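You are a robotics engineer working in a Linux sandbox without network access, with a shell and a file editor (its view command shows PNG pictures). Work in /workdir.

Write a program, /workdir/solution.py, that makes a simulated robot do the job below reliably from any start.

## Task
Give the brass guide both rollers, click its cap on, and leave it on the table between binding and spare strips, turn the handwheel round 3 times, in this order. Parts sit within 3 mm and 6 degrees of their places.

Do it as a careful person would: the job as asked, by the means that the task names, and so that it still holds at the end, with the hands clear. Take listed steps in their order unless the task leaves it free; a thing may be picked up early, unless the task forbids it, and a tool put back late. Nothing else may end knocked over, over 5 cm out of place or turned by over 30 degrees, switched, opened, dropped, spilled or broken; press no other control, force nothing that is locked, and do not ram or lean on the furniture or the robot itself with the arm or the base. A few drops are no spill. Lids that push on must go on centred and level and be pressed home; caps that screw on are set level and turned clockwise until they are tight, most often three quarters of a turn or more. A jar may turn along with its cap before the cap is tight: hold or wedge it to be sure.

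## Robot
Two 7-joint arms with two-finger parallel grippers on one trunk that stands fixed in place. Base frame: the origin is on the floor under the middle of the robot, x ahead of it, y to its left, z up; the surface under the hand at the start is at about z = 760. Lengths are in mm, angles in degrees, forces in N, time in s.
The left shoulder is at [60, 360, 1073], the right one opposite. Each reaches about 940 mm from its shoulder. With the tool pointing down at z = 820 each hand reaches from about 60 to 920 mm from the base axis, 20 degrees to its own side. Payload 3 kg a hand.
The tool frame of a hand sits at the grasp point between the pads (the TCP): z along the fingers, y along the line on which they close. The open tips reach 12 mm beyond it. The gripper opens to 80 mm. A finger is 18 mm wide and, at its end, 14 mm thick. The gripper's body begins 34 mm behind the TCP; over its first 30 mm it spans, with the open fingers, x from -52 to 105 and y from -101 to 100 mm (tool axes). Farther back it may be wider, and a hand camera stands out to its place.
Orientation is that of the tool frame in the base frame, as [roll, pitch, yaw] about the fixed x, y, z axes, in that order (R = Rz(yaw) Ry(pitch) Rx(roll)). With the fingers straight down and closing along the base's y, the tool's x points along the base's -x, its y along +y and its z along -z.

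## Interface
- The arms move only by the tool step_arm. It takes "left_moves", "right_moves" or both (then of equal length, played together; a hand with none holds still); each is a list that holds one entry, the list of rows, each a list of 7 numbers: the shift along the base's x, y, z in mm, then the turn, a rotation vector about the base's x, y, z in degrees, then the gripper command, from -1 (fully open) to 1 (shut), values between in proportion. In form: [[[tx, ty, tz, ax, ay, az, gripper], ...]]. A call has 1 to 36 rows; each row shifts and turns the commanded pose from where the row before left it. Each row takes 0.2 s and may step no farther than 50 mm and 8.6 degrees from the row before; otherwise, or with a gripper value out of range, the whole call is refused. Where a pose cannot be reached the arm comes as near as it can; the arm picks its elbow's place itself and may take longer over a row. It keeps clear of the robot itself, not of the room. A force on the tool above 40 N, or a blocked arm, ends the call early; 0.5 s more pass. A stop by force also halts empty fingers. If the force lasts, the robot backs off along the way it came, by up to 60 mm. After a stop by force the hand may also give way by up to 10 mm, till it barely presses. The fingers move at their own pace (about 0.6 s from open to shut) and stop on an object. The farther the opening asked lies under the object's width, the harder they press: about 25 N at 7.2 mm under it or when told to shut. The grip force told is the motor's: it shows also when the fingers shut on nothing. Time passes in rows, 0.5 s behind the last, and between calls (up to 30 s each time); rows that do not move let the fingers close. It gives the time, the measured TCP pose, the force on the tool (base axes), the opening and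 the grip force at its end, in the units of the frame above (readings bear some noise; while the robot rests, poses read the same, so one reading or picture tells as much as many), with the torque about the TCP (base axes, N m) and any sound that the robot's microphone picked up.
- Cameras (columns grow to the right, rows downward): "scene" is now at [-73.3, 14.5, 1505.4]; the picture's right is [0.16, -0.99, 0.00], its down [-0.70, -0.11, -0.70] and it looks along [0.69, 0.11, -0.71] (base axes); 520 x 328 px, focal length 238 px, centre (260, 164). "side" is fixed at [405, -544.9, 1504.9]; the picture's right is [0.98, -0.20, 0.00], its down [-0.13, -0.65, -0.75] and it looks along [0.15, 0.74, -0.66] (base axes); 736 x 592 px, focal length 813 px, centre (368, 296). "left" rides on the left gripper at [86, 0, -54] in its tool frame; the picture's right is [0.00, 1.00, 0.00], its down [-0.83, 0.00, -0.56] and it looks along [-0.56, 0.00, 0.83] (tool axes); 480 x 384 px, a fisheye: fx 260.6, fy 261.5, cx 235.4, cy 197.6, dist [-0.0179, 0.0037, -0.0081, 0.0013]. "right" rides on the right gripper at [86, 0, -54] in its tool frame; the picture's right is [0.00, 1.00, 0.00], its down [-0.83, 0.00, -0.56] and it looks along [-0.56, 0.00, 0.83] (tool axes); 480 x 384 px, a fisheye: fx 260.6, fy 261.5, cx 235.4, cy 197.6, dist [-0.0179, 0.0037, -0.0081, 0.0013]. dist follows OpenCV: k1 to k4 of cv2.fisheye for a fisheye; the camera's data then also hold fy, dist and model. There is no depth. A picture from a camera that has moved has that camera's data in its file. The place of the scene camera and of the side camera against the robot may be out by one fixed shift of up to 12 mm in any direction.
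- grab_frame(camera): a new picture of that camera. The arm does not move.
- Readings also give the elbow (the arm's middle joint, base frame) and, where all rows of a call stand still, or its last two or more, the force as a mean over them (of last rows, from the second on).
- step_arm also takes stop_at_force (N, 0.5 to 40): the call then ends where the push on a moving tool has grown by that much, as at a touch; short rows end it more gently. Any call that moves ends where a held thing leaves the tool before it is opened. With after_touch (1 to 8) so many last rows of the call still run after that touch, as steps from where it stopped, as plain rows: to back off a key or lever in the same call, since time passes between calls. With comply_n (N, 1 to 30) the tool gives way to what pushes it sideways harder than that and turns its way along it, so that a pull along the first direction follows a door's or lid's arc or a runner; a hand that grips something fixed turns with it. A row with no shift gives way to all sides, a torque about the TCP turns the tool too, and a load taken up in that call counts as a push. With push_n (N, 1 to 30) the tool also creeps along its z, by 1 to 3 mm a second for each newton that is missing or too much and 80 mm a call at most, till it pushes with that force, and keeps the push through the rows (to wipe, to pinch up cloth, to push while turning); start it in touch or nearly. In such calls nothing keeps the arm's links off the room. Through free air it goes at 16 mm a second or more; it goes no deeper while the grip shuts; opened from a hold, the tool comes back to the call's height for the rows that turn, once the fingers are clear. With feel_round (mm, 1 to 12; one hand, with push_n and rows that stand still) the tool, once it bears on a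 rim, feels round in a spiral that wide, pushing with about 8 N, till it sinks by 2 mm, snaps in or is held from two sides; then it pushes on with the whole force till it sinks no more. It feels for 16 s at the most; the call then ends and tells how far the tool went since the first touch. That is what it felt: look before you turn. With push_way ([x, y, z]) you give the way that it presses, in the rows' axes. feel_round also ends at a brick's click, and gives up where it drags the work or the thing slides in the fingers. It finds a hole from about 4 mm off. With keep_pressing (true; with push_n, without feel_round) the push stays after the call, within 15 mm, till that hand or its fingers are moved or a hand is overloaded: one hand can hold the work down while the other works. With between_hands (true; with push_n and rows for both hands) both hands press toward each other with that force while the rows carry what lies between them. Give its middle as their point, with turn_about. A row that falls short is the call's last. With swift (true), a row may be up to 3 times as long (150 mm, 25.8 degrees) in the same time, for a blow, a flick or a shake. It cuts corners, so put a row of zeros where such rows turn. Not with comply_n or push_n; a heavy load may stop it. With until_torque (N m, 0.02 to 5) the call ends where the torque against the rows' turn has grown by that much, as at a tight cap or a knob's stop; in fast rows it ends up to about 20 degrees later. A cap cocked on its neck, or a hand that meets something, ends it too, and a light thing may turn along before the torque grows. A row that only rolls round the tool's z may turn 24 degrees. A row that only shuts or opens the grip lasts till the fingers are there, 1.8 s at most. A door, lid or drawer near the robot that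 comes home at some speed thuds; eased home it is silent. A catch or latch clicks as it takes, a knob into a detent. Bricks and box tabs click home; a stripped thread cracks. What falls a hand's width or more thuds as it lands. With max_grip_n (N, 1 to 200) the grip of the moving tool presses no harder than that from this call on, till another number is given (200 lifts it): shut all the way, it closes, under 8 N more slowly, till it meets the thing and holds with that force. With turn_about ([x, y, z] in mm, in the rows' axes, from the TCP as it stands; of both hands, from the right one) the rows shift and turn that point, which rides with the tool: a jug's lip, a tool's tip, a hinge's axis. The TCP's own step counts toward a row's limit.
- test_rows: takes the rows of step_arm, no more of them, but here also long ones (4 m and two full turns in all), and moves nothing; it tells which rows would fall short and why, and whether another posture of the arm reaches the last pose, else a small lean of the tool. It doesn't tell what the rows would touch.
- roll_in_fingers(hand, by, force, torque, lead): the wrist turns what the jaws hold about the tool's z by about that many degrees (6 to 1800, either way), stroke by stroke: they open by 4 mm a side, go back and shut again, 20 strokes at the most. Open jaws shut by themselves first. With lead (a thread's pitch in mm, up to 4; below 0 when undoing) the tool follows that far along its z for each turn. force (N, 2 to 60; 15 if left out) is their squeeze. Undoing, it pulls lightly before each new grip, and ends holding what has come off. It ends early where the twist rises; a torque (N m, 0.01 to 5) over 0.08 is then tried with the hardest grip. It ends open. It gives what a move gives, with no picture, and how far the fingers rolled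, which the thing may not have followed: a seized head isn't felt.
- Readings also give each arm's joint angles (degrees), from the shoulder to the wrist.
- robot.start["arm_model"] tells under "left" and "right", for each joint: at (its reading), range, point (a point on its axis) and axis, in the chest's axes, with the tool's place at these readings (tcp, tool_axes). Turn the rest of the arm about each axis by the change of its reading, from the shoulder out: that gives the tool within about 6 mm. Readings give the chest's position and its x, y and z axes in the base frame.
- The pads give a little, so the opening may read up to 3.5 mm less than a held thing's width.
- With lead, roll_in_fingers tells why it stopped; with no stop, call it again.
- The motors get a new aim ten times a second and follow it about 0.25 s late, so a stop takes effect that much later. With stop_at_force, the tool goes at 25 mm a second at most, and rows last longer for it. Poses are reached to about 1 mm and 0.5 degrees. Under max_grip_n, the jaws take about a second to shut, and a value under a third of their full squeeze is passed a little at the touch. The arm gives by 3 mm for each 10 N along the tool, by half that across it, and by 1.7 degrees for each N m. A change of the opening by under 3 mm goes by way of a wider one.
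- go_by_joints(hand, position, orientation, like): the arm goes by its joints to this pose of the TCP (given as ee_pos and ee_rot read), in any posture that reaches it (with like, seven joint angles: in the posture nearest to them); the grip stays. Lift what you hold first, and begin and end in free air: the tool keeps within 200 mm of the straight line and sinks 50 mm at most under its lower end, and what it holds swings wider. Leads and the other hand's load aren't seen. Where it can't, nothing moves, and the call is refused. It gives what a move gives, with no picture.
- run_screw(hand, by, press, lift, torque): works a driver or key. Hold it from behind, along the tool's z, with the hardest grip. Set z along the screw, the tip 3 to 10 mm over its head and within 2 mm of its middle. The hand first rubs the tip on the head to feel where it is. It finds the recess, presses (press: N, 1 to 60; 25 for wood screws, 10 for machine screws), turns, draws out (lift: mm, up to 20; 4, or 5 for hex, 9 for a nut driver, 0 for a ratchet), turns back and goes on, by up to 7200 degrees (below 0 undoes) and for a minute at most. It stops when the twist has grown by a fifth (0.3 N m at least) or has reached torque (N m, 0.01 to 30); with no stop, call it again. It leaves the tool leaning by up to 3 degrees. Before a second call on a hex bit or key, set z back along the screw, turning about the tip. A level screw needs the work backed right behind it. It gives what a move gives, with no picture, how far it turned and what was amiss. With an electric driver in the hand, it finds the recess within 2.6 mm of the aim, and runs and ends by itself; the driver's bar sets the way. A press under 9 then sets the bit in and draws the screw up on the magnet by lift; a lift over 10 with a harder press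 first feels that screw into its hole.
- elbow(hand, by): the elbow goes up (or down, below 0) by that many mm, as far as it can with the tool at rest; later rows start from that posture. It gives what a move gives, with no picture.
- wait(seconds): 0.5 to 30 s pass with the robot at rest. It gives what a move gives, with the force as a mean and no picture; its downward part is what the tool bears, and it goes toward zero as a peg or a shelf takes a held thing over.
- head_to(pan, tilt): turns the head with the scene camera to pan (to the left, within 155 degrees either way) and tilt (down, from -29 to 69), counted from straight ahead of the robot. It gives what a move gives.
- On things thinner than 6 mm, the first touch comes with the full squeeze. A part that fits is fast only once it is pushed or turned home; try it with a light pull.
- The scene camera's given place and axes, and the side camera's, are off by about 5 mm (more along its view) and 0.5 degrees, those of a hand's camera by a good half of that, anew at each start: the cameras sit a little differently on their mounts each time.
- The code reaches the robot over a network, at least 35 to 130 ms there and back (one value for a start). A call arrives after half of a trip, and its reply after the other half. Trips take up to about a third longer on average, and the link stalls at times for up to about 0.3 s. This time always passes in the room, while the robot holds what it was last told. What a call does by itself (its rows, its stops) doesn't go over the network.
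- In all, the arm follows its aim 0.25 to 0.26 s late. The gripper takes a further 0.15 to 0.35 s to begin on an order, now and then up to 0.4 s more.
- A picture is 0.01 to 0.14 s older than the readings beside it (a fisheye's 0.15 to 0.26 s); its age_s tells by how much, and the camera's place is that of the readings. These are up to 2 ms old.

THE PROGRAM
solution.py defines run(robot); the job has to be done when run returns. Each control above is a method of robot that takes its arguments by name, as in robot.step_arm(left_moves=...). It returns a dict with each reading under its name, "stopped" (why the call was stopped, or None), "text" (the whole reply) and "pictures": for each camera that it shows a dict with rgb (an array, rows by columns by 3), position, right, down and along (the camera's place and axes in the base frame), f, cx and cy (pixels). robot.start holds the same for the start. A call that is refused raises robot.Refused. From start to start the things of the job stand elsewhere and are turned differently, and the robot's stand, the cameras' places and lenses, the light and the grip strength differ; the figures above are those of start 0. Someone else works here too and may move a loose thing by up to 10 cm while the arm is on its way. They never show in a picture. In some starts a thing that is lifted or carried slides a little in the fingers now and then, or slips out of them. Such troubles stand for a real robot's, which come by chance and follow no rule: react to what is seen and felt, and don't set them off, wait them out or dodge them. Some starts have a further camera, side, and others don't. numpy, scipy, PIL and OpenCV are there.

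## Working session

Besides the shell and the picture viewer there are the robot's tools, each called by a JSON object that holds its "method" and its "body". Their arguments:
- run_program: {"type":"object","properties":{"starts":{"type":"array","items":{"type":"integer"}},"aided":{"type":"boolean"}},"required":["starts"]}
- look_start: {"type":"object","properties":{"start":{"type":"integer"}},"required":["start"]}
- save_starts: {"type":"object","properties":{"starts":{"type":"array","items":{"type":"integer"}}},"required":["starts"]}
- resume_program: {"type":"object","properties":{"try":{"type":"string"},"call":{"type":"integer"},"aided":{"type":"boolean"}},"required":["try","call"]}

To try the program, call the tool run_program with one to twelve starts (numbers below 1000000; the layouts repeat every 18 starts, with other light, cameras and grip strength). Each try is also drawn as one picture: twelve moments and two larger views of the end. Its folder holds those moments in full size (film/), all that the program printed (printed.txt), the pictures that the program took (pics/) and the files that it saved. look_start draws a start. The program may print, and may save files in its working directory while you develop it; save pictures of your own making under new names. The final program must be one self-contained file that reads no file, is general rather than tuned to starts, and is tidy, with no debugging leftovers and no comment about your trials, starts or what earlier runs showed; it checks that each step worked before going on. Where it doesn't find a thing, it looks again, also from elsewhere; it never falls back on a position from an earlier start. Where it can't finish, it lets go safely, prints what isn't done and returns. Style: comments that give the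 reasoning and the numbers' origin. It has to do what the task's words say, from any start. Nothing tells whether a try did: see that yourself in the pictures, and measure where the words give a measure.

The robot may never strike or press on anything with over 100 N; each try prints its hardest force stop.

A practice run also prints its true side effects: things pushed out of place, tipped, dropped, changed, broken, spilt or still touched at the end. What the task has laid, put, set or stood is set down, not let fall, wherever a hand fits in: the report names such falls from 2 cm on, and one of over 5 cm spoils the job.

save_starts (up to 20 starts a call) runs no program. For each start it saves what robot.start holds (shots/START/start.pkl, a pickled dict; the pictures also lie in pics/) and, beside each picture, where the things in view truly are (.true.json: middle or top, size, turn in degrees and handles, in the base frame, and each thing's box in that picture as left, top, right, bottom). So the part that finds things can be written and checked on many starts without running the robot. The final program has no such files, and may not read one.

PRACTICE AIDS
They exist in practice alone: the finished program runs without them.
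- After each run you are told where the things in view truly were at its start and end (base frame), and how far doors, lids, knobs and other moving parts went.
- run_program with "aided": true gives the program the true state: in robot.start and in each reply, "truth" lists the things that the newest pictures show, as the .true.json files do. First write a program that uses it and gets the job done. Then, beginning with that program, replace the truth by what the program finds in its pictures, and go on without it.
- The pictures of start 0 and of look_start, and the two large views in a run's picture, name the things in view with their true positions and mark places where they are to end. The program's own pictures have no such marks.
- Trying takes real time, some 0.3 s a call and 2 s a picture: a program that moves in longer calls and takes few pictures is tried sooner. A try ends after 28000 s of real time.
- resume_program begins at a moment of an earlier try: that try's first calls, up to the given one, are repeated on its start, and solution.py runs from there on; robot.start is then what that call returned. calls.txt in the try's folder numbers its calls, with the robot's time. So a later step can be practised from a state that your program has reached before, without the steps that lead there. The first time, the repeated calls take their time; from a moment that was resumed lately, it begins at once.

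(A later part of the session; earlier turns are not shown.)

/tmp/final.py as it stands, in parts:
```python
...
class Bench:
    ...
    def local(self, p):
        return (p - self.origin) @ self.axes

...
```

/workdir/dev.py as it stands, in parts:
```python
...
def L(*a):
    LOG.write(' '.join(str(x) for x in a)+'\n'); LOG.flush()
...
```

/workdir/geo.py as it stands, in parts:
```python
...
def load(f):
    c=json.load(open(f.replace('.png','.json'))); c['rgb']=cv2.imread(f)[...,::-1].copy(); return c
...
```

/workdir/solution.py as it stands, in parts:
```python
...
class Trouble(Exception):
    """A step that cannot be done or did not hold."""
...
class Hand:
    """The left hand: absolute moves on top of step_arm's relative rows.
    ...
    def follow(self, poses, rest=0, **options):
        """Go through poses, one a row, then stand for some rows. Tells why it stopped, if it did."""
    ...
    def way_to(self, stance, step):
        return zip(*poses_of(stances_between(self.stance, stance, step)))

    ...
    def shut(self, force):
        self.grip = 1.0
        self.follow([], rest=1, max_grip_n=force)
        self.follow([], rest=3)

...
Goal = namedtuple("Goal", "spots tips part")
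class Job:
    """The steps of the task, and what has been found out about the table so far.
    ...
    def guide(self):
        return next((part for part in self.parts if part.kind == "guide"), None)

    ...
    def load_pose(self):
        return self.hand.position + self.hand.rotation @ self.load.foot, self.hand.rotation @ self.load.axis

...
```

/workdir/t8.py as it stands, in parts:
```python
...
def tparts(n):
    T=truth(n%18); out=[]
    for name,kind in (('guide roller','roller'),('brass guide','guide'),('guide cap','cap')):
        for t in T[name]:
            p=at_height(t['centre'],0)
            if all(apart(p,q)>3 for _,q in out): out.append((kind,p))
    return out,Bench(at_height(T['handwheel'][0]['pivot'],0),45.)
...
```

View /workdir/runs/021_start131/film.png

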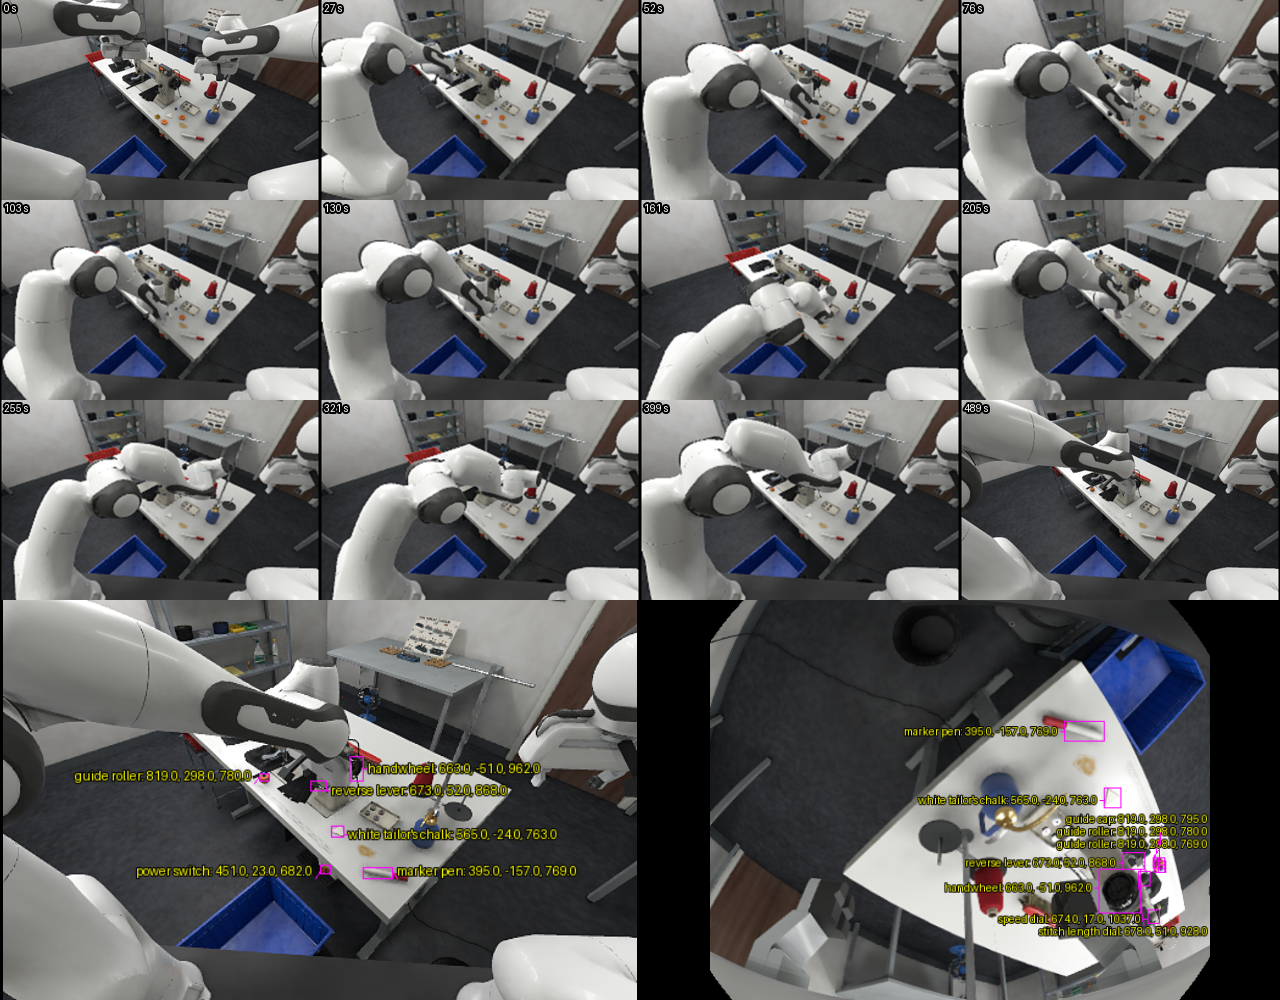

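```bash
cd /workdir; grep -n -B12 -A3 "first touch: \[-2.2" runs/021_start127/log.txt | cut -c1-330; echo; grep -n -B14 -A3 "first touch: \[-2.7" runs/021_start128/log.txt | cut -c1-330; echo;  grep -n -B14 -A3 "first touch: \[-0.5, 2.5" runs/021_start129/log.txt | cut -c1-330; grep -h "first touch" runs/0{19,20,21}_start*/log.txt | sed 's/.*first touch: //' | cut -c1-100
```

```text
19-[11 t55]  sight roller0[604.68  33.45]s0.98 moved [-0.04 -0.32]
20-  sink False [-0.88  0.65 -0.61] z 776.0 [-0.1 -0.2  0. ]
21-  sink True [-0.28  1.05  5.19] z 773.8 [-0.1 -0.5  0.1]
22-  shut 38.9 [-0.29  0.1  -0.2 ]
23-[12 t67]  load roller off [ 0.03  0.85 -0.48] tilt [-0.09  0.08  0.02] s1.00 w 38.9 F [0.19 0.   0.12] 
24- travel [  49. -129.   62.] [135.01 -12.  ] [ 14.  39.  11. 105.  -5.  25. -20.]
25-[13 t72]  load roller off [ 0.02  0.61 -0.58] tilt [-0.25 -0.    0.05] s1.00 w 38.9 F [ 0.4  -0.48  0.03] 
26-  sight guide0[677.23  72.23]s0.93 moved [-0.42 -0.23]
27-[14 t74]  load roller off [ 0.03  0.69 -0.41] tilt [-0.23 -0.03  0.05] s1.00 w 38.9 F [ 0.06  0.1  -0.3 ] 
28-  sight guide0[677.37  72.23]s0.93 moved [0.13 0.01]
29-  sink True [ 0.63  1.18 24.2 ] z 800.7 [ 0.8 -0.1  0.3]
30-  sink True [ 0.93  0.38 24.4 ] z 800.9 [-0.8 -0.5 -0.7]
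31:  follow stopped in row 2 (left hand): it sank and bears again, or is held from two sides; the commanded pose is now th ['the left tool went since the first touch: [-2.2, -0.5, -22.6]'] [676.1  72.3 778.3] [-1.    0.33  5.35] 38.9
32-[15 t91]  sight guide1[676.7   72.35]s0.95 moved [-0.67  0.11]
33- travel [-126. -153.   55.] [120.01 -12.  ] [ 24.  32.  14. 120.  -9.  18. -16.]
34-[16 t97]  sight roller0[536.22 -34.7 ]s0.98 moved [-0.09 -0.51]

45-[22 t134]  sight cap0[533.9  -58.15]s0.98 moved [ 0.47 -0.01]
46-  sink False [-0.    0.25  0.79] z 797.4 [-0.7 -0.6  0.8]
47-[23 t136]  sight cap0[534.02 -58.35]s0.95 moved [ 0.12 -0.2 ]
48-  sink False [0.48 0.45 0.59] z 777.2 [ 0.2 -0.6  0.1]
49-  sink True [ 0.58 -0.55  5.39] z 774.0 [ 0.4 -0.2 -0.8]
50-  shut 15.4 [-0.16 -0.11  0.04]
51-[24 t147]  load cap off [-0.4   0.58  0.47] tilt [-0.89  2.66  0.18] s0.96 w 15.4 F [-0.2   0.06  0.14] 
52- travel [ 100. -142.   63.] [134.91 -12.  ] [ 11.  34.   8. 114.   4.  22. -32.]
53-[25 t155]  load cap off [-0.31 -0.07  0.58] tilt [-0.06  3.27  0.  ] s1.00 w 15.4 F [0.29 0.16 0.07] 
54-  sight guide2[667.85 152.56]s1.00 moved [-0.16  0.02]
55-[26 t156]  load cap off [-0.33  0.78  0.65] tilt [-0.1   0.37  0.02] s0.85 w 15.4 F [-0.02  0.29  0.02] 
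56-  sight guide2[668.34 152.28]s0.97 moved [ 0.49 -0.28]
57-  sink True [-0.09 -0.13 10.4 ] z 810.9 [0.5 0.2 1.1]
58-  sink True [ 0.11 -0.53 10.4 ] z 810.9 [-1.4  0.   0.4]
59:  follow stopped in row 2 (left hand): it sank and bears again, or is held from two sides; the commanded pose is now th ['the left tool went since the first touch: [-2.7, 4.7, -10.4]', 'heard: snap'] [666.1 156.6 800. ] [-0.67 -0.01  9.01] 15.4
60-[27 t171]  sight guide3[666.77 156.14]s1.00 moved [-1.57  3.86]
61- travel [ 330. -190.  120.] [164.91 -12.  ] [  2.  41.  -2.  91.   7.  37. -19.]
62-[28 t176]place [857.84 332.2  760.  ] [ 361. -135.    0.]

46-[22 t137]  sight cap0[585.45 -92.22]s0.90 moved [-0.22  0.8 ]
47-  sink False [-0.55 -0.58  0.79] z 797.4 [-0.3  0.7 -0.7]
48-[23 t139]  sight cap0[585.72 -92.53]s0.88 moved [ 0.27 -0.3 ]
49-  sink False [-0.32  0.33 -0.11] z 776.5 [0.4 0.3 0.8]
50-  sink True [-0.22  0.33  5.49] z 774.1 [-0.2  0.   0.2]
51-  shut 15.1 [ 0.05 -0.33 -0.09]
52-[24 t151]  load cap off [ 0.   -1.2   0.07] tilt [ 1.75  4.24 -0.38] s0.92 w 15.1 F [0.06 0.07 0.03] 
53- travel [  23. -154.   63.] [119.7 -12. ] [ 10.  28.  18. 127.  -5.  16. -30.]
54-[25 t159]  load cap off [-0.21  0.29 -0.32] tilt [ 0.21  4.83 -0.05] s0.96 w 15.1 F [ 0.45  0.12 -0.52] 
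55-  sight guide2[567.89  72.06]s1.00 moved [0.17 0.16]
56-[26 t160]  load cap off [-0.26 -0.56 -0.28] tilt [-0.28  1.55  0.06] s0.84 w 15.1 F [-0.05 -0.17 -0.2 ] 
57-  sight guide2[567.77  71.81]s0.97 moved [-0.11 -0.25]
58-  sink True [-0.1   0.17 10.2 ] z 810.4 [-0.8  1.   0.7]
59-  sink True [-0.1  -0.13 10.2 ] z 810.4 [-0.3  0.5  1.2]
60:  follow stopped in row 2 (left hand): it sank and bears again, or is held from two sides; the commanded pose is now th ['the left tool went since the first touch: [-0.5, 2.5, -8.1]', 'heard: snap'] [567.5  73.3 801.9] [-0.85  0.73  8.14] 15.1
61-[27 t173]  sight guide3[567.93  72.61]s0.94 moved [0.16 0.81]
62- travel [ 330. -190.  120.] [164.7 -12. ] [  0.  35.   4. 101.   1.  32. -13.]
63-[28 t178]place [822.56 295.9  760.  ] [ 362. -135.    0.]
[2.1, -0.1, -1.0]'] [679.9  72.5 777.6] [-0.53 -0.02  7.19] 39.4
[1.7, -0.2, -0.9]', 'heard: snap'] [682.1  72.5 802.5] [-1.93  1.17  8.72] 14.7
[-3.1, 1.6, -8.3]', 'heard: snap'] [666.2 156.1 801.9] [-0.68  0.19  7.79] 15.0
[0.4, 0.2, -11.3]'] [614.7  48.3 788. ] [-1.1   0.38  4.83] 38.1
[-0.1, -0.3, -0.7]', 'heard: snap'] [613.5  49.  800.1] [-2.08  1.11  5.2 ] 14.7
[-1.9, 0.6, -10.1]', 'heard: snap'] [694.9 268.2 800. ] [-1.22  0.    8.28] 15.2
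[-1.0, 4.0, -8.1]', 'heard: snap'] [651.3 145.  802.8] [-0.75  0.07  7.96] 14.9
[0.7, 0.6, -22.3]'] [726.1 134.2 779.7] [-0.62  0.12  4.91] 39.2
[-0.2, 5.1, -8.2]', 'heard: snap'] [724.4 138.  803.9] [-0.59  0.2   7.78] 15.1
[1.4, -0.6, -0.8]', 'heard: snap'] [548.3 113.1 802.7] [-2.36  0.98  9.24] 14.7
[-1.6, -2.5, -22.2]'] [669.5 136.8 780.1] [-0.89 -0.01  5.22] 38.2
[-0.9, 3.4, -8.6]', 'heard: snap'] [668.3 140.9 802.7] [-0.65  0.11  7.89] 15.3
[0.6, 0.3, -2.2]', 'heard: snap'] [618.6 121.1 801.1] [-1.48  0.16  8.71] 15.4
[-1.1, -2.8, -22.3]'] [637.2 180.6 779.5] [-1.09  0.    5.45] 39.0
[-0.8, 1.7, -8.4]', 'heard: snap'] [635.4 184.4 802.7] [-1.19  0.5   8.05] 15.1
[-2.2, 2.8, -22.3]'] [574.5 144.1 777.3] [-0.61  0.58  5.75] 38.3
[-0.5, 4.0, -8.3]', 'heard: snap'] [574.  145.  802.8] [-0.21 -0.36  8.32] 15.2
[0.1, 1.4, -0.9]', 'heard: snap'] [652.2 218.6 802.5] [-1.48  0.47  7.77] 15.1
[-0.4, 3.2, -8.2]', 'heard: snap'] [599.2 118.2 802.2] [-0.8   0.58  7.95] 14.4
[0.7, -0.7, 0.0]'] [607.2 239.6 789.6] [-0.56  0.03  7.5 ] 39.4
[1.8, 0.9, -0.9]', 'heard: snap'] [607.9 241.2 802.3] [-1.79  0.56  8.87] 15.3
[-0.2, -0.1, -1.0]', 'heard: snap'] [643.7 112.5 802.7] [-2.18 -0.06  9.53] 14.9
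[-2.2, -0.5, -22.6]'] [676.1  72.3 778.3] [-1.    0.33  5.35] 38.9
[-0.5, 0.6, -2.3]', 'heard: snap'] [676.5  73.5 799.9] [-1.01 -0.05  8.23] 15.5
[-2.7, 4.7, -10.4]', 'heard: snap'] [666.1 156.6 800. ] [-0.67 -0.01  9.01] 15.4
[-0.5, 2.5, -8.1]', 'heard: snap'] [567.5  73.3 801.9] [-0.85  0.73  8.14] 15.1
[0.5, -0.3, -2.9]', 'heard: snap'] [581.5  76.7 800. ] [-1.74  1.65  9.01] 14.5
[0.5, 4.1, -8.2]', 'heard: snap'] [543.4  63.9 802.7] [-0.6  -0.34  7.95] 14.8
```

```bash
cd /workdir; cat cover.py; echo ------; cat plan.py; echo -----; cat moves.py; python3 moves.py 2>&1 | tail -30 | cut -c1-200; nproc
```

```text
import sys; AA=sys.argv[1:]; sys.argv=sys.argv[:1]
from plan import *
us=np.arange(-280,181,20); ws=np.arange(-185,36,20)
for n in map(int,AA):
    j=job(n); g=j.guide; P=[j.bench.local(p.foot)[:2].round().astype(int).tolist() for p in j.parts]; j.parts=[g]
    okg=[l for l in LEANS if np.isfinite(j.best_stance(g.foot,(HOVER+2,4),l,54,g)[1])]
    okp=[l for l in LEANS if np.isfinite(j.stance_at_goal(Goal([j.bench.point(361,-135)-k*unit(j.bench.axes[:,0]+1.5*j.bench.axes[:,1]) for k in (0,8,16,24)],(seat(2),seat(2)+30),g),'guide',l)[1])]
    print('layout',n,j.bench.origin[:2],P,'guide leans',okg,'place leans',okp)
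    for w in ws[::-1]:
        a=b=''
        for u in us:
            p=j.bench.point(u,w); j.parts=[]
            ok=[l for l in LEANS if np.isfinite(j.best_stance(p,(OVER_PIN,1),l,54,None)[1])]
            near=any(np.hypot(u-x,w-y)<=100 for x,y in P[:2]+P[3:]); nearg=np.hypot(u-P[2][0],w-P[2][1])<=100
            a+=' ' if not near else '.' if set(ok)&set(okg) else 'o' if ok else 'X'
            if nearg:
                ok=[l for l in LEANS if np.isfinite(j.best_stance(p,(HOVER+2,4),l,54,None)[1])]
                ok2=[l for l in LEANS if np.isfinite(j.best_stance(p,(seat(2)+26,seat(2)+1),l,26,None)[1])]
                b+='X' if not ok else 'p' if not set(ok2)&set(okp) else str(len(ok))
            else: b+=' '
        print(f'{w:5d} |{a}|{b}|')
------
# offline planning test with a fake hand
import sys; A=sys.argv[1:]; sys.argv=sys.argv[:1]
from t8 import *
CAN=[t for t in shots('014_start107')[-1]['bench'][2][9:]]
class FH:
    def __init__(s,st): s.stance=st; s.width=80.; s.minroom=1e9; s.legs=0
    def raise_elbow(s): pass
    def go(s,g,step=8):
        s.minroom=min(s.minroom,s.b.room(*poses_of(stances_between(s.stance,g,10)),s.width)[:,0].min()); s.stance=g.copy(); s.legs+=1
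def job(n):
    TP,B=tparts(n); B.tall+=CAN
    j=Job.__new__(Job); j.bench=B; j.load=None; j.felt=[]; j.parts=[Part(k,p,0,1) for k,p in TP]
    j.hand=FH(stance_at(at_height((580,-10),420),135,15)); j.hand.b=B
    return j
def go(j,st,tag,but=None):
    j.hand.minroom=1e9; j.hand.legs=0; t=time.time()
    try: j.travel(st,but)
    except Trouble: return f' {tag}:FAIL({time.time()-t:.0f}s)'
    dt=time.time()-t
    return f' {tag}{j.hand.minroom:.0f}'+("'"*(j.hand.legs-1))+(f'({dt:.0f}s)' if dt>2 else '')
def view(j,u,w,h,yaw,lean,tag): return go(j,stance_at(j.bench.point(u,w,h),45+yaw,lean),tag)
def move(j,part,goal,goal_tips,goal_part):
    floor,op=seat(2) if part.kind=='guide' else 0.,OPENING[part.kind]; hover=max(OVER_PIN,floor+26); j.hand.width=op
    plans=[(j.best_stance(part.foot,(hover,floor+1),lean,op,part),j.stance_at_goal(Goal(goal,goal_tips,goal_part),part.kind,lean)) for lean in LEANS]
    (st,c),(st2,c2,sp)=min(plans,key=lambda p:p[0][1]+p[1][1])
    if not np.isfinite(c+c2): return f' {part.kind}:NOROOM'
    o=go(j,st,f'{part.kind[0].upper()}[{st[3]-135:.0f},{st[4]:.0f}]',part)
    j.parts=[p for p in j.parts if p is not part]; j.load=Load(part.kind,None,None,None); j.hand.width=39 if part.kind=='roller' else 15
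    j.hand.stance[2]=760+floor+CARRY+1+tips_below_tcp(st[4])
    st2[2]=760+(HOVER+1 if part.kind!='guide' else floor+17)+tips_below_tcp(st[4])
    o+=go(j,st2,f'>[{st2[3]-135:.0f}'+(f' off{apart(sp,goal[0]):.0f}' if apart(sp,goal[0]) else '')+']'); j.load=None; j.hand.width=op; j.hand.stance[2]+=15
    return o
if __name__=='__main__':
  for n in map(int,A) if A else range(18):
    j=job(n); o=f'{n:2d}'+view(j,-60,-200,170,90,-12,'S')
    for lv in range(3):
        g=j.guide; part=min(j.loose('roller' if lv<2 else 'cap'),key=lambda p:apart(p.foot,g.foot))
        o+=move(j,part,[g.foot],(HOVER+2,seat(lv)),g); j.parts=[p._replace(level=lv+1) if p is g else p for p in j.parts]
    o+=view(j,330,-190,120,120,-12,'gap'); place=j.bench.point(360,-135)
    o+=move(j,j.guide,[place-k*unit(j.bench.axes[:,0]+1.5*j.bench.axes[:,1]) for k in (0,8,16,24)],(seat(2),seat(2)+30),j.guide); j.parts=[Part('guide',place,3,1)]; j.hand.width=80
    o+=view(j,-72,10,235,0,42,'W')+view(j,-72,-30,235,0,42,'W')
    c=j.bench.point(-1.5,0,202); o+=go(j,stance_at(c-3.5*j.bench.axes[:,0]+70*UP,45,65.),'pre')
    ar=Bench(j.bench.origin,45.); ar.tall=[b for b in j.bench.tall if b!=WHEEL_BOX]; ang=np.arange(0,131.,5); ax=-j.bench.axes[:,0]; sp=turn(ang[:,None]*ax)
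    r=np.min([ar.room(c+3.5*ax+off*(sp@UP),sp@attitude(45.,65.),80) for off in (25,55)],axis=0)
    o+=f' arc{ang[np.argmin(np.r_[r.min(1)>0,False])-1]:.0f} {r[:25,0].min():.0f}'
    print(o,flush=True)
-----
import re,glob,sys,numpy as np
A=sys.argv[1:]; sys.argv=sys.argv[:1]
from t8 import tparts
for f in sorted(sum([glob.glob(f'runs/{a}*/log.txt') for a in A],[])):
    n=int(re.search(r'start(\d+)',f)[1]); TP,B=tparts(n); seen=[]; o=[]
    for line in open(f):
        t=re.findall(r't(\d+)\]',line)
        if 'survey' in line or ' sight ' in line:
            for k,l,x,y in re.findall(r'(roller|cap|guide)(\d)\[ *([-\d.]+) +([-\d.]+) *\]',line):
                p=np.array([float(x),float(y),760]); q=B.local(p)
                if q[0]>300: continue
                d=min(np.linalg.norm(p-r) for kk,r in TP if kk==k)
                if d>15 and all(np.linalg.norm(p-s)>15 for s in seen): seen.append(p); o.append(f'{k}{l} t{t[-1] if t else "?"} d{d:.0f} ->({q[0]:.0f},{q[1]:.0f})')
    if o: print(f[5:17],*o,sep=' | ')
2
```

```bash
cd /workdir; python3 moves.py 01 02 2>&1 | tail -30 | cut -c1-200; timeout 500 python3 cover.py 0 2 2>&1 | tail -30; python3 - <<'EOF'
import sys; sys.argv=sys.argv[:1]; sys.path.insert(0,'/workdir')
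from t8 import *
for n in range(18):
    TP,B=tparts(n); print(n,B.origin[:2].round(),[(k[0],*B.local(p)[:2].round().astype(int).tolist()) for k,p in TP])
EOF
```

```text
012_start0/l | roller0 t62 d55 ->(3,-158)
013_start101 | roller0 t43 d75 ->(-220,-71)
014_start106 | roller0 t77 d72 ->(-156,-91)
014_start107 | roller0 t58 d51 ->(10,-142)
018_start109 | roller0 t71 d51 ->(-78,-172)
018_start110 | roller0 t58 d50 ->(-116,-139)
018_start111 | guide0 t? d69 ->(92,-144)
018_start113 | roller0 t116 d91 ->(-172,-119) | guide3 t270 d88 ->(85,-168)
019_start109 | cap0 t53 d64 ->(-109,-63)
019_start110 | roller0 t95 d70 ->(-201,-101)
019_start117 | roller0 t50 d30 ->(-47,-144)
020_start118 | roller0 t110 d87 ->(-190,-77)
020_start125 | roller0 t70 d51 ->(6,-168)
021_start130 | roller0 t84 d19 ->(-80,-167)
layout 0 [697. -18.] [[-52, -158], [-124, -158], [54, -131], [-95, -17]] guide leans [-12, -20, -25] place leans [0, -12, -20, -25, 15, 30]
   35 |     ........X          |                        |
   15 |     ........X          |                        |
   -5 |     ........XX         |                        |
  -25 |     ........XX         |                        |
  -45 |     ........XX         |               XXXXX    |
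  -65 |     .........          |             pXXXXXXX   |
  -85 |     ..........         |             32XXXXXXX  |
 -105 |    ............        |            5531XXXXXX  |
 -125 |    .............       |            6654332222  |
 -145 |   ..............       |            6666655565  |
 -165 |   ..............       |            6666666666  |
 -185 |   ..............       |             66666666   |
layout 2 [697. -18.] [[-57, -156], [-162, -159], [100, -141], [-144, -87]] guide leans [-12, -20, -25, 30] place leans [0, -12, -20, -25, 15, 30]
   35 |                        |                        |
   15 |                        |                        |
   -5 |    ......              |                        |
  -25 |   ........             |                        |
  -45 |   .........            |                  XXX   |
  -65 |  ............          |                XXXXXXX |
  -85 |  .............         |               XXXXXXXXX|
 -105 |  ..............        |               1XXXXXX23|
 -125 |  ..............        |               433222234|
 -145 | ................       |               665556555|
 -165 | ................       |               666666666|
 -185 |  ..............        |               666666666|
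0 [697. -18.] [('r', -52, -158), ('r', -124, -158), ('g', 54, -131), ('c', -95, -17)]
1 [732. -53.] [('r', -29, -152), ('r', -126, -153), ('g', 49, -128), ('c', -160, -102)]
2 [697. -18.] [('r', -57, -156), ('r', -162, -159), ('g', 100, -141), ('c', -144, -87)]
3 [661. -53.] [('r', -81, -156), ('r', -151, -151), ('g', 23, -156), ('c', -80, -26)]
4 [661. -53.] [('r', -69, -152), ('r', -161, -143), ('g', 36, -148), ('c', -144, -52)]
5 [661. -53.] [('r', -69, -162), ('r', -122, -43), ('g', -3, -165), ('c', -38, -17)]
6 [732. -53.] [('r', -80, -149), ('r', -153, -143), ('g', -10, -156), ('c', -135, -11)]
7 [732.  88.] [('r', -43, -159), ('r', -163, -152), ('g', 100, -151), ('c', -91, -147)]
8 [697. -18.] [('r', -76, -167), ('r', -138, -156), ('g', 81, -146), ('c', -142, -33)]
9 [767. -18.] [('r', -74, -155), ('r', -139, -148), ('g', 78, -135), ('c', -128, -77)]
10 [661.  18.] [('r', -87, -161), ('r', -153, -156), ('g', -14, -148), ('c', -134, -86)]
11 [697. -18.] [('r', -128, -36), ('r', -166, -122), ('g', 93, -129), ('c', -107, -144)]
12 [661. -53.] [('r', -84, -166), ('r', -164, -139), ('g', 93, -155), ('c', -104, -49)]
13 [661.  18.] [('r', -50, -159), ('r', -119, -153), ('g', 101, -134), ('c', -125, -80)]
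14 [661.  18.] [('r', -59, -165), ('r', -161, -148), ('g', 28, -148), ('c', -47, -25)]
15 [696.  53.] [('r', -35, -158), ('r', -144, -149), ('g', 82, -148), ('c', -135, -22)]
16 [732.  18.] [('r', -92, -157), ('r', -166, -162), ('g', -25, -162), ('c', -71, -22)]
17 [661.  89.] [('r', -41, -150), ('r', -127, -165), ('g', 69, -145), ('c', -152, -93)]
```

```bash
cd /workdir; cat > inject.py <<'EOF'

# ---- fault injection for practising the recovery paths
import sys
DONE=set()
def _once(key):
    if key not in DONE:
        DONE.add(key); L('INJECT',key); raise Trouble('injected '+key)
def _callers(): 
    f=sys._getframe(1); o=[]
    while f: o.append(f.f_code.co_name); f=f.f_back
    return o
JOB=[]
_init=Job.__init__
def _i(j,r): _init(j,r); JOB.append(j)
Job.__init__=_i
_sk=Hand.sink
def _sink(h,*a,**k):
    r=_sk(h,*a,**k); j=JOB[0]
    if 'put_on_pin' in _callers() and j.load.kind=='cap': _once('cap on pin')
    if 'put_on_pin' in _callers() and j.guide.level==1: _once('roller 2 on pin')
    return r
Hand.sink=_sink
_tr=Job.travel; N=[0]
def _travel(j,*a,**k):
    r=_tr(j,*a,**k); c=_callers()
    if 'put_on_pin' in c and j.guide.level==0: _once('roller over pin')
    if 'place_guide' in c and j.load and j.bench.local(j.hand.position)[0]>300: _once('guide in lane')
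    return r
Job.travel=_travel
_lw=Job.leave_wheel
def _leave(j,c):
    N[0]+=1
    if N[0]==2: _once('mid stroke')
    return _lw(j,c)
Job.leave_wheel=_leave
EOF
cat src/*.py dev.py inject.py > solution.py; python3 -c "import ast;ast.parse(open('solution.py').read())"
```

```text
(no output)
```

{"method": "run_program", "body": {"starts": [127,131], "aided": true}}

```text
start 127: the program ran to its end; ended at 682 s after 395 calls; force stops 0; side effects: none; picture: runs/022_start127/film.png
truly, at the start (base frame, mm): table between binding and spare strips top [891.0, 297.0, 760.0], turned -135.0 degrees; brass guide middle [676.0, 72.0, 777.0], turned -140.0 degrees; guide roller middle [604.0, 34.0, 765.0], turned -141.0 degrees; guide roller middle [535.0, -34.0, 765.0], turned -155.0 degrees; guide cap middle [547.0, -94.0, 768.0], turned -147.0 degrees; handwheel middle [734.0, -51.0, 962.0], turned to 0.0 degrees (shut 0.0, open 360.0); red thread cone middle [796.0, -322.0, 890.0], turned -135.0 degrees; bobbin winder latch middle [788.0, -34.0, 1020.0], turned to -35.0 degrees (shut -35.0, open 10.0); oil can middle [587.0, -290.0, 853.0], turned -35.0 degrees; speed dial middle [745.0, 17.0, 1037.0], turned to 0.0 degrees (shut -90.0, open 90.0); stitch button middle [793.0, 58.0, 1025.0], slid to -0.0 (shut 0.0, open 3.0); counter reset button middle [775.0, 40.0, 1025.0], slid to -0.0 (shut 0.0, open 3.0); bobbin winder spindle middle [807.0, -8.0, 1014.0], turned to 0.0 degrees (shut 0.0, open 360.0); stitch length dial middle [748.0, 51.0, 928.0], turned to -15.0 degrees (shut -105.0, open 105.0); needle lamp switch middle [871.0, 94.0, 1015.0], turned to -40.0 degrees (shut -40.0, open 40.0); empty bobbin middle [694.0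, -157.0, 768.0], turned -135.0 degrees
truly, at the end (base frame, mm): table between binding and spare strips top [891.0, 297.0, 760.0], turned -135.0 degrees; brass guide middle [892.0, 298.0, 777.0], turned -123.0 degrees; guide roller middle [892.0, 299.0, 769.0], turned -111.0 degrees; guide roller middle [893.0, 299.0, 780.0], turned -131.0 degrees; guide cap middle [892.0, 298.0, 795.0], turned -120.0 degrees; handwheel middle [734.0, -51.0, 962.0], turned to 1089.5 degrees (shut 0.0, open 360.0); speed dial middle [745.0, 17.0, 1037.0], turned to 0.0 degrees (shut -90.0, open 90.0); counter reset button middle [775.0, 40.0, 1025.0], slid to -0.0 (shut 0.0, open 3.0); stitch length dial middle [748.0, 51.0, 928.0], turned to -15.0 degrees (shut -105.0, open 105.0); stitch button middle [793.0, 58.0, 1025.0], slid to -0.0 (shut 0.0, open 3.0); bobbin winder latch middle [788.0, -34.0, 1020.0], turned to -35.0 degrees (shut -35.0, open 10.0); bobbin winder spindle middle [807.0, -8.0, 1014.0], turned to 0.0 degrees (shut 0.0, open 360.0); reverse lever middle [744.0, 52.0, 868.0], turned to -0.0 degrees (shut 0.0, open 25.0); white tailor's chalk middle [635.0, -24.0, 763.0], turned -115.0 degrees; needle lamp switch middle [871.0, 94.0, 1015.0], turned to -40.0 degrees (shut -40.0, open 40.0); marker pen middle [466.0, -157.0, 769.0], turned 169.0 degrees
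truly, parts that move: handwheel turns from 0 (shut) to 360 (open) degrees: 0 at the start, 0 to 1089.5 on the way, 1089.5 at the end; bobbin winder latch turns from -35 (shut) to 10 (open) degrees: -35 at the start, -35 to -35 on the way, -35 at the end; speed dial turns from -90 (shut) to 90 (open) degrees: 0 at the start, 0 to 0 on the way, 0 at the end; stitch button slides from 0 (shut) to 3 (open) mm: -0 at the start, -0 to -0 on the way, -0 at the end; counter reset button slides from 0 (shut) to 3 (open) mm: -0 at the start, -0 to -0 on the way, -0 at the end; bobbin winder spindle turns from 0 (shut) to 360 (open) degrees: 0 at the start, 0 to 0 on the way, 0 at the end; stitch length dial turns from -105 (shut) to 105 (open) degrees: -15 at the start, -15 to -15 on the way, -15 at the end; needle lamp switch turns from -40 (shut) to 40 (open) degrees: -40 at the start, -40 to -40 on the way, -40 at the end
Setback: injected roller over pin.
Setback: injected roller 2 on pin.
Setback: injected cap on pin.
Setback: injected guide in lane.
Setback: injected mid stroke.
Done.

start 131: the program ran to its end; ended at 713 s after 418 calls; force stops 0; side effects: none; picture: runs/022_start131/film.png
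truly, at the start (base frame, mm): table between binding and spare strips top [820.0, 297.0, 760.0], turned -135.0 degrees; brass guide middle [542.0, 62.0, 777.0], turned -137.0 degrees; guide roller middle [498.0, 13.0, 765.0], turned -138.0 degrees; guide roller middle [544.0, -109.0, 765.0], turned -153.0 degrees; guide cap middle [622.0, -68.0, 768.0], turned -112.0 degrees; handwheel middle [663.0, -51.0, 962.0], turned to 0.0 degrees (shut 0.0, open 360.0); speed dial middle [674.0, 17.0, 1037.0], turned to 0.0 degrees (shut -90.0, open 90.0); counter reset button middle [704.0, 40.0, 1025.0], slid to -0.0 (shut 0.0, open 3.0); stitch button middle [723.0, 58.0, 1025.0], slid to -0.0 (shut 0.0, open 3.0); red thread cone middle [725.0, -322.0, 890.0], turned -135.0 degrees; oil can middle [516.0, -290.0, 853.0], turned -35.0 degrees; stitch length dial middle [678.0, 51.0, 928.0], turned to -15.0 degrees (shut -105.0, open 105.0); needle lamp switch middle [800.0, 94.0, 1015.0], turned to -40.0 degrees (shut -40.0, open 40.0); empty bobbin middle [624.0, -157.0, 768.0], turned -135.0 degrees; red bobbin middle [653.0, -178.0, 768.0], turned -135.0 degrees; bobbin tray middle [636.0, -170.0, 768.0], turned -129.0 degrees
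truly, at the end (base frame, mm): table between binding and spare strips top [820.0, 297.0, 760.0], turned -135.0 degrees; brass guide middle [820.0, 298.0, 777.0], turned -100.0 degrees; guide roller middle [820.0, 298.0, 769.0], turned -82.0 degrees; guide roller middle [820.0, 299.0, 780.0], turned -153.0 degrees; guide cap middle [820.0, 298.0, 795.0], turned 169.0 degrees; handwheel middle [663.0, -51.0, 962.0], turned to 1094.6 degrees (shut 0.0, open 360.0); speed dial middle [674.0, 17.0, 1037.0], turned to 0.0 degrees (shut -90.0, open 90.0); counter reset button middle [704.0, 40.0, 1025.0], slid to -0.0 (shut 0.0, open 3.0); stitch length dial middle [678.0, 51.0, 928.0], turned to -15.0 degrees (shut -105.0, open 105.0); stitch button middle [723.0, 58.0, 1025.0], slid to -0.0 (shut 0.0, open 3.0); bobbin winder latch middle [717.0, -34.0, 1020.0], turned to -35.0 degrees (shut -35.0, open 10.0); bobbin winder spindle middle [736.0, -8.0, 1014.0], turned to 0.0 degrees (shut 0.0, open 360.0); reverse lever middle [673.0, 52.0, 868.0], turned to -0.0 degrees (shut 0.0, open 25.0); white tailor's chalk middle [565.0, -24.0, 763.0], turned -115.0 degrees; marker pen middle [395.0, -157.0, 769.0], turned 169.0 degrees; white bobbin middle [649.0, -126.0, 768.0], turned -135.0 degrees
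truly, parts that move: handwheel turns from 0 (shut) to 360 (open) degrees: 0 at the start, -0.1 to 1094.6 on the way, 1094.6 at the end; speed dial turns from -90 (shut) to 90 (open) degrees: 0 at the start, 0 to 0 on the way, 0 at the end; counter reset button slides from 0 (shut) to 3 (open) mm: -0 at the start, -0 to -0 on the way, -0 at the end; stitch button slides from 0 (shut) to 3 (open) mm: -0 at the start, -0 to -0 on the way, -0 at the end; stitch length dial turns from -105 (shut) to 105 (open) degrees: -15 at the start, -15 to -15 on the way, -15 at the end; needle lamp switch turns from -40 (shut) to 40 (open) degrees: -40 at the start, -40 to -40 on the way, -40 at the end; reverse lever turns from 0 (shut) to 25 (open) degrees: -0 at the start, -0 to -0 on the way, -0 at the end; upper tension knob turns from -150 (shut) to 150 (open) degrees: 0 at the start, 0 to 0 on the way, 0 at the end
Setback: injected roller over pin.
Setback: injected roller 2 on pin.
Setback: injected cap on pin.
Setback: injected guide in lane.
Setback: injected mid stroke.
Done.
```

```bash
cd /workdir; cat > inject2.py <<'EOF'

# ---- practice: open the fingers on the way, as if the load had slipped out
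import sys
DONE={}
def _callers(): 
    f=sys._getframe(1); o=[]
    while f: o.append(f.f_code.co_name); f=f.f_back
    return o
JOB=[]
_init=Job.__init__
def _i(j,r):
    _init(j,r); JOB.append(j); JOB.append(np.random.default_rng(int(abs(sum(r.start['left_ee_pos']))*10)))
Job.__init__=_i
_go=Hand.go
def _g(h,stance,step=8.0):
    j,rng=JOB; c=_callers()
    if j.load and 'put_on_pin' in c and 'travel' in c:
        key=(j.load.kind,j.guide.level)
        if DONE.get(key,0)<(3 if key[0]=='cap' else 1):
            DONE[key]=DONE.get(key,0)+1
            f=rng.uniform(0.05,0.95); a=h.stance; mid=a+(stance-a)*f
            poses=list(h.way_to(mid,step)); n=max(0,len(poses)-2)
            if n: h.follow(poses[:n])
            w=h.width; h.grip=1-2*(w+10)/80; h.follow(poses[n:],rest=3)
            print('DROP',key,round(f,2),'at',j.bench.local(j.load_pose()[0]).round())
            h.shut(25); raise Trouble('dropped')
    return _go(h,stance,step)
Hand.go=_g
def _stop(j): raise Trouble('end of practice')
Job.turn_wheel=_stop
Job.place_guide=lambda j: setattr(j,'place',Goal([j.guide.foot],(),None))
SETBACKS=8
EOF
cat src/*.py dev.py inject2.py > solution.py; python3 -c "import ast;ast.parse(open('solution.py').read())"
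```

```text
(no output)
```

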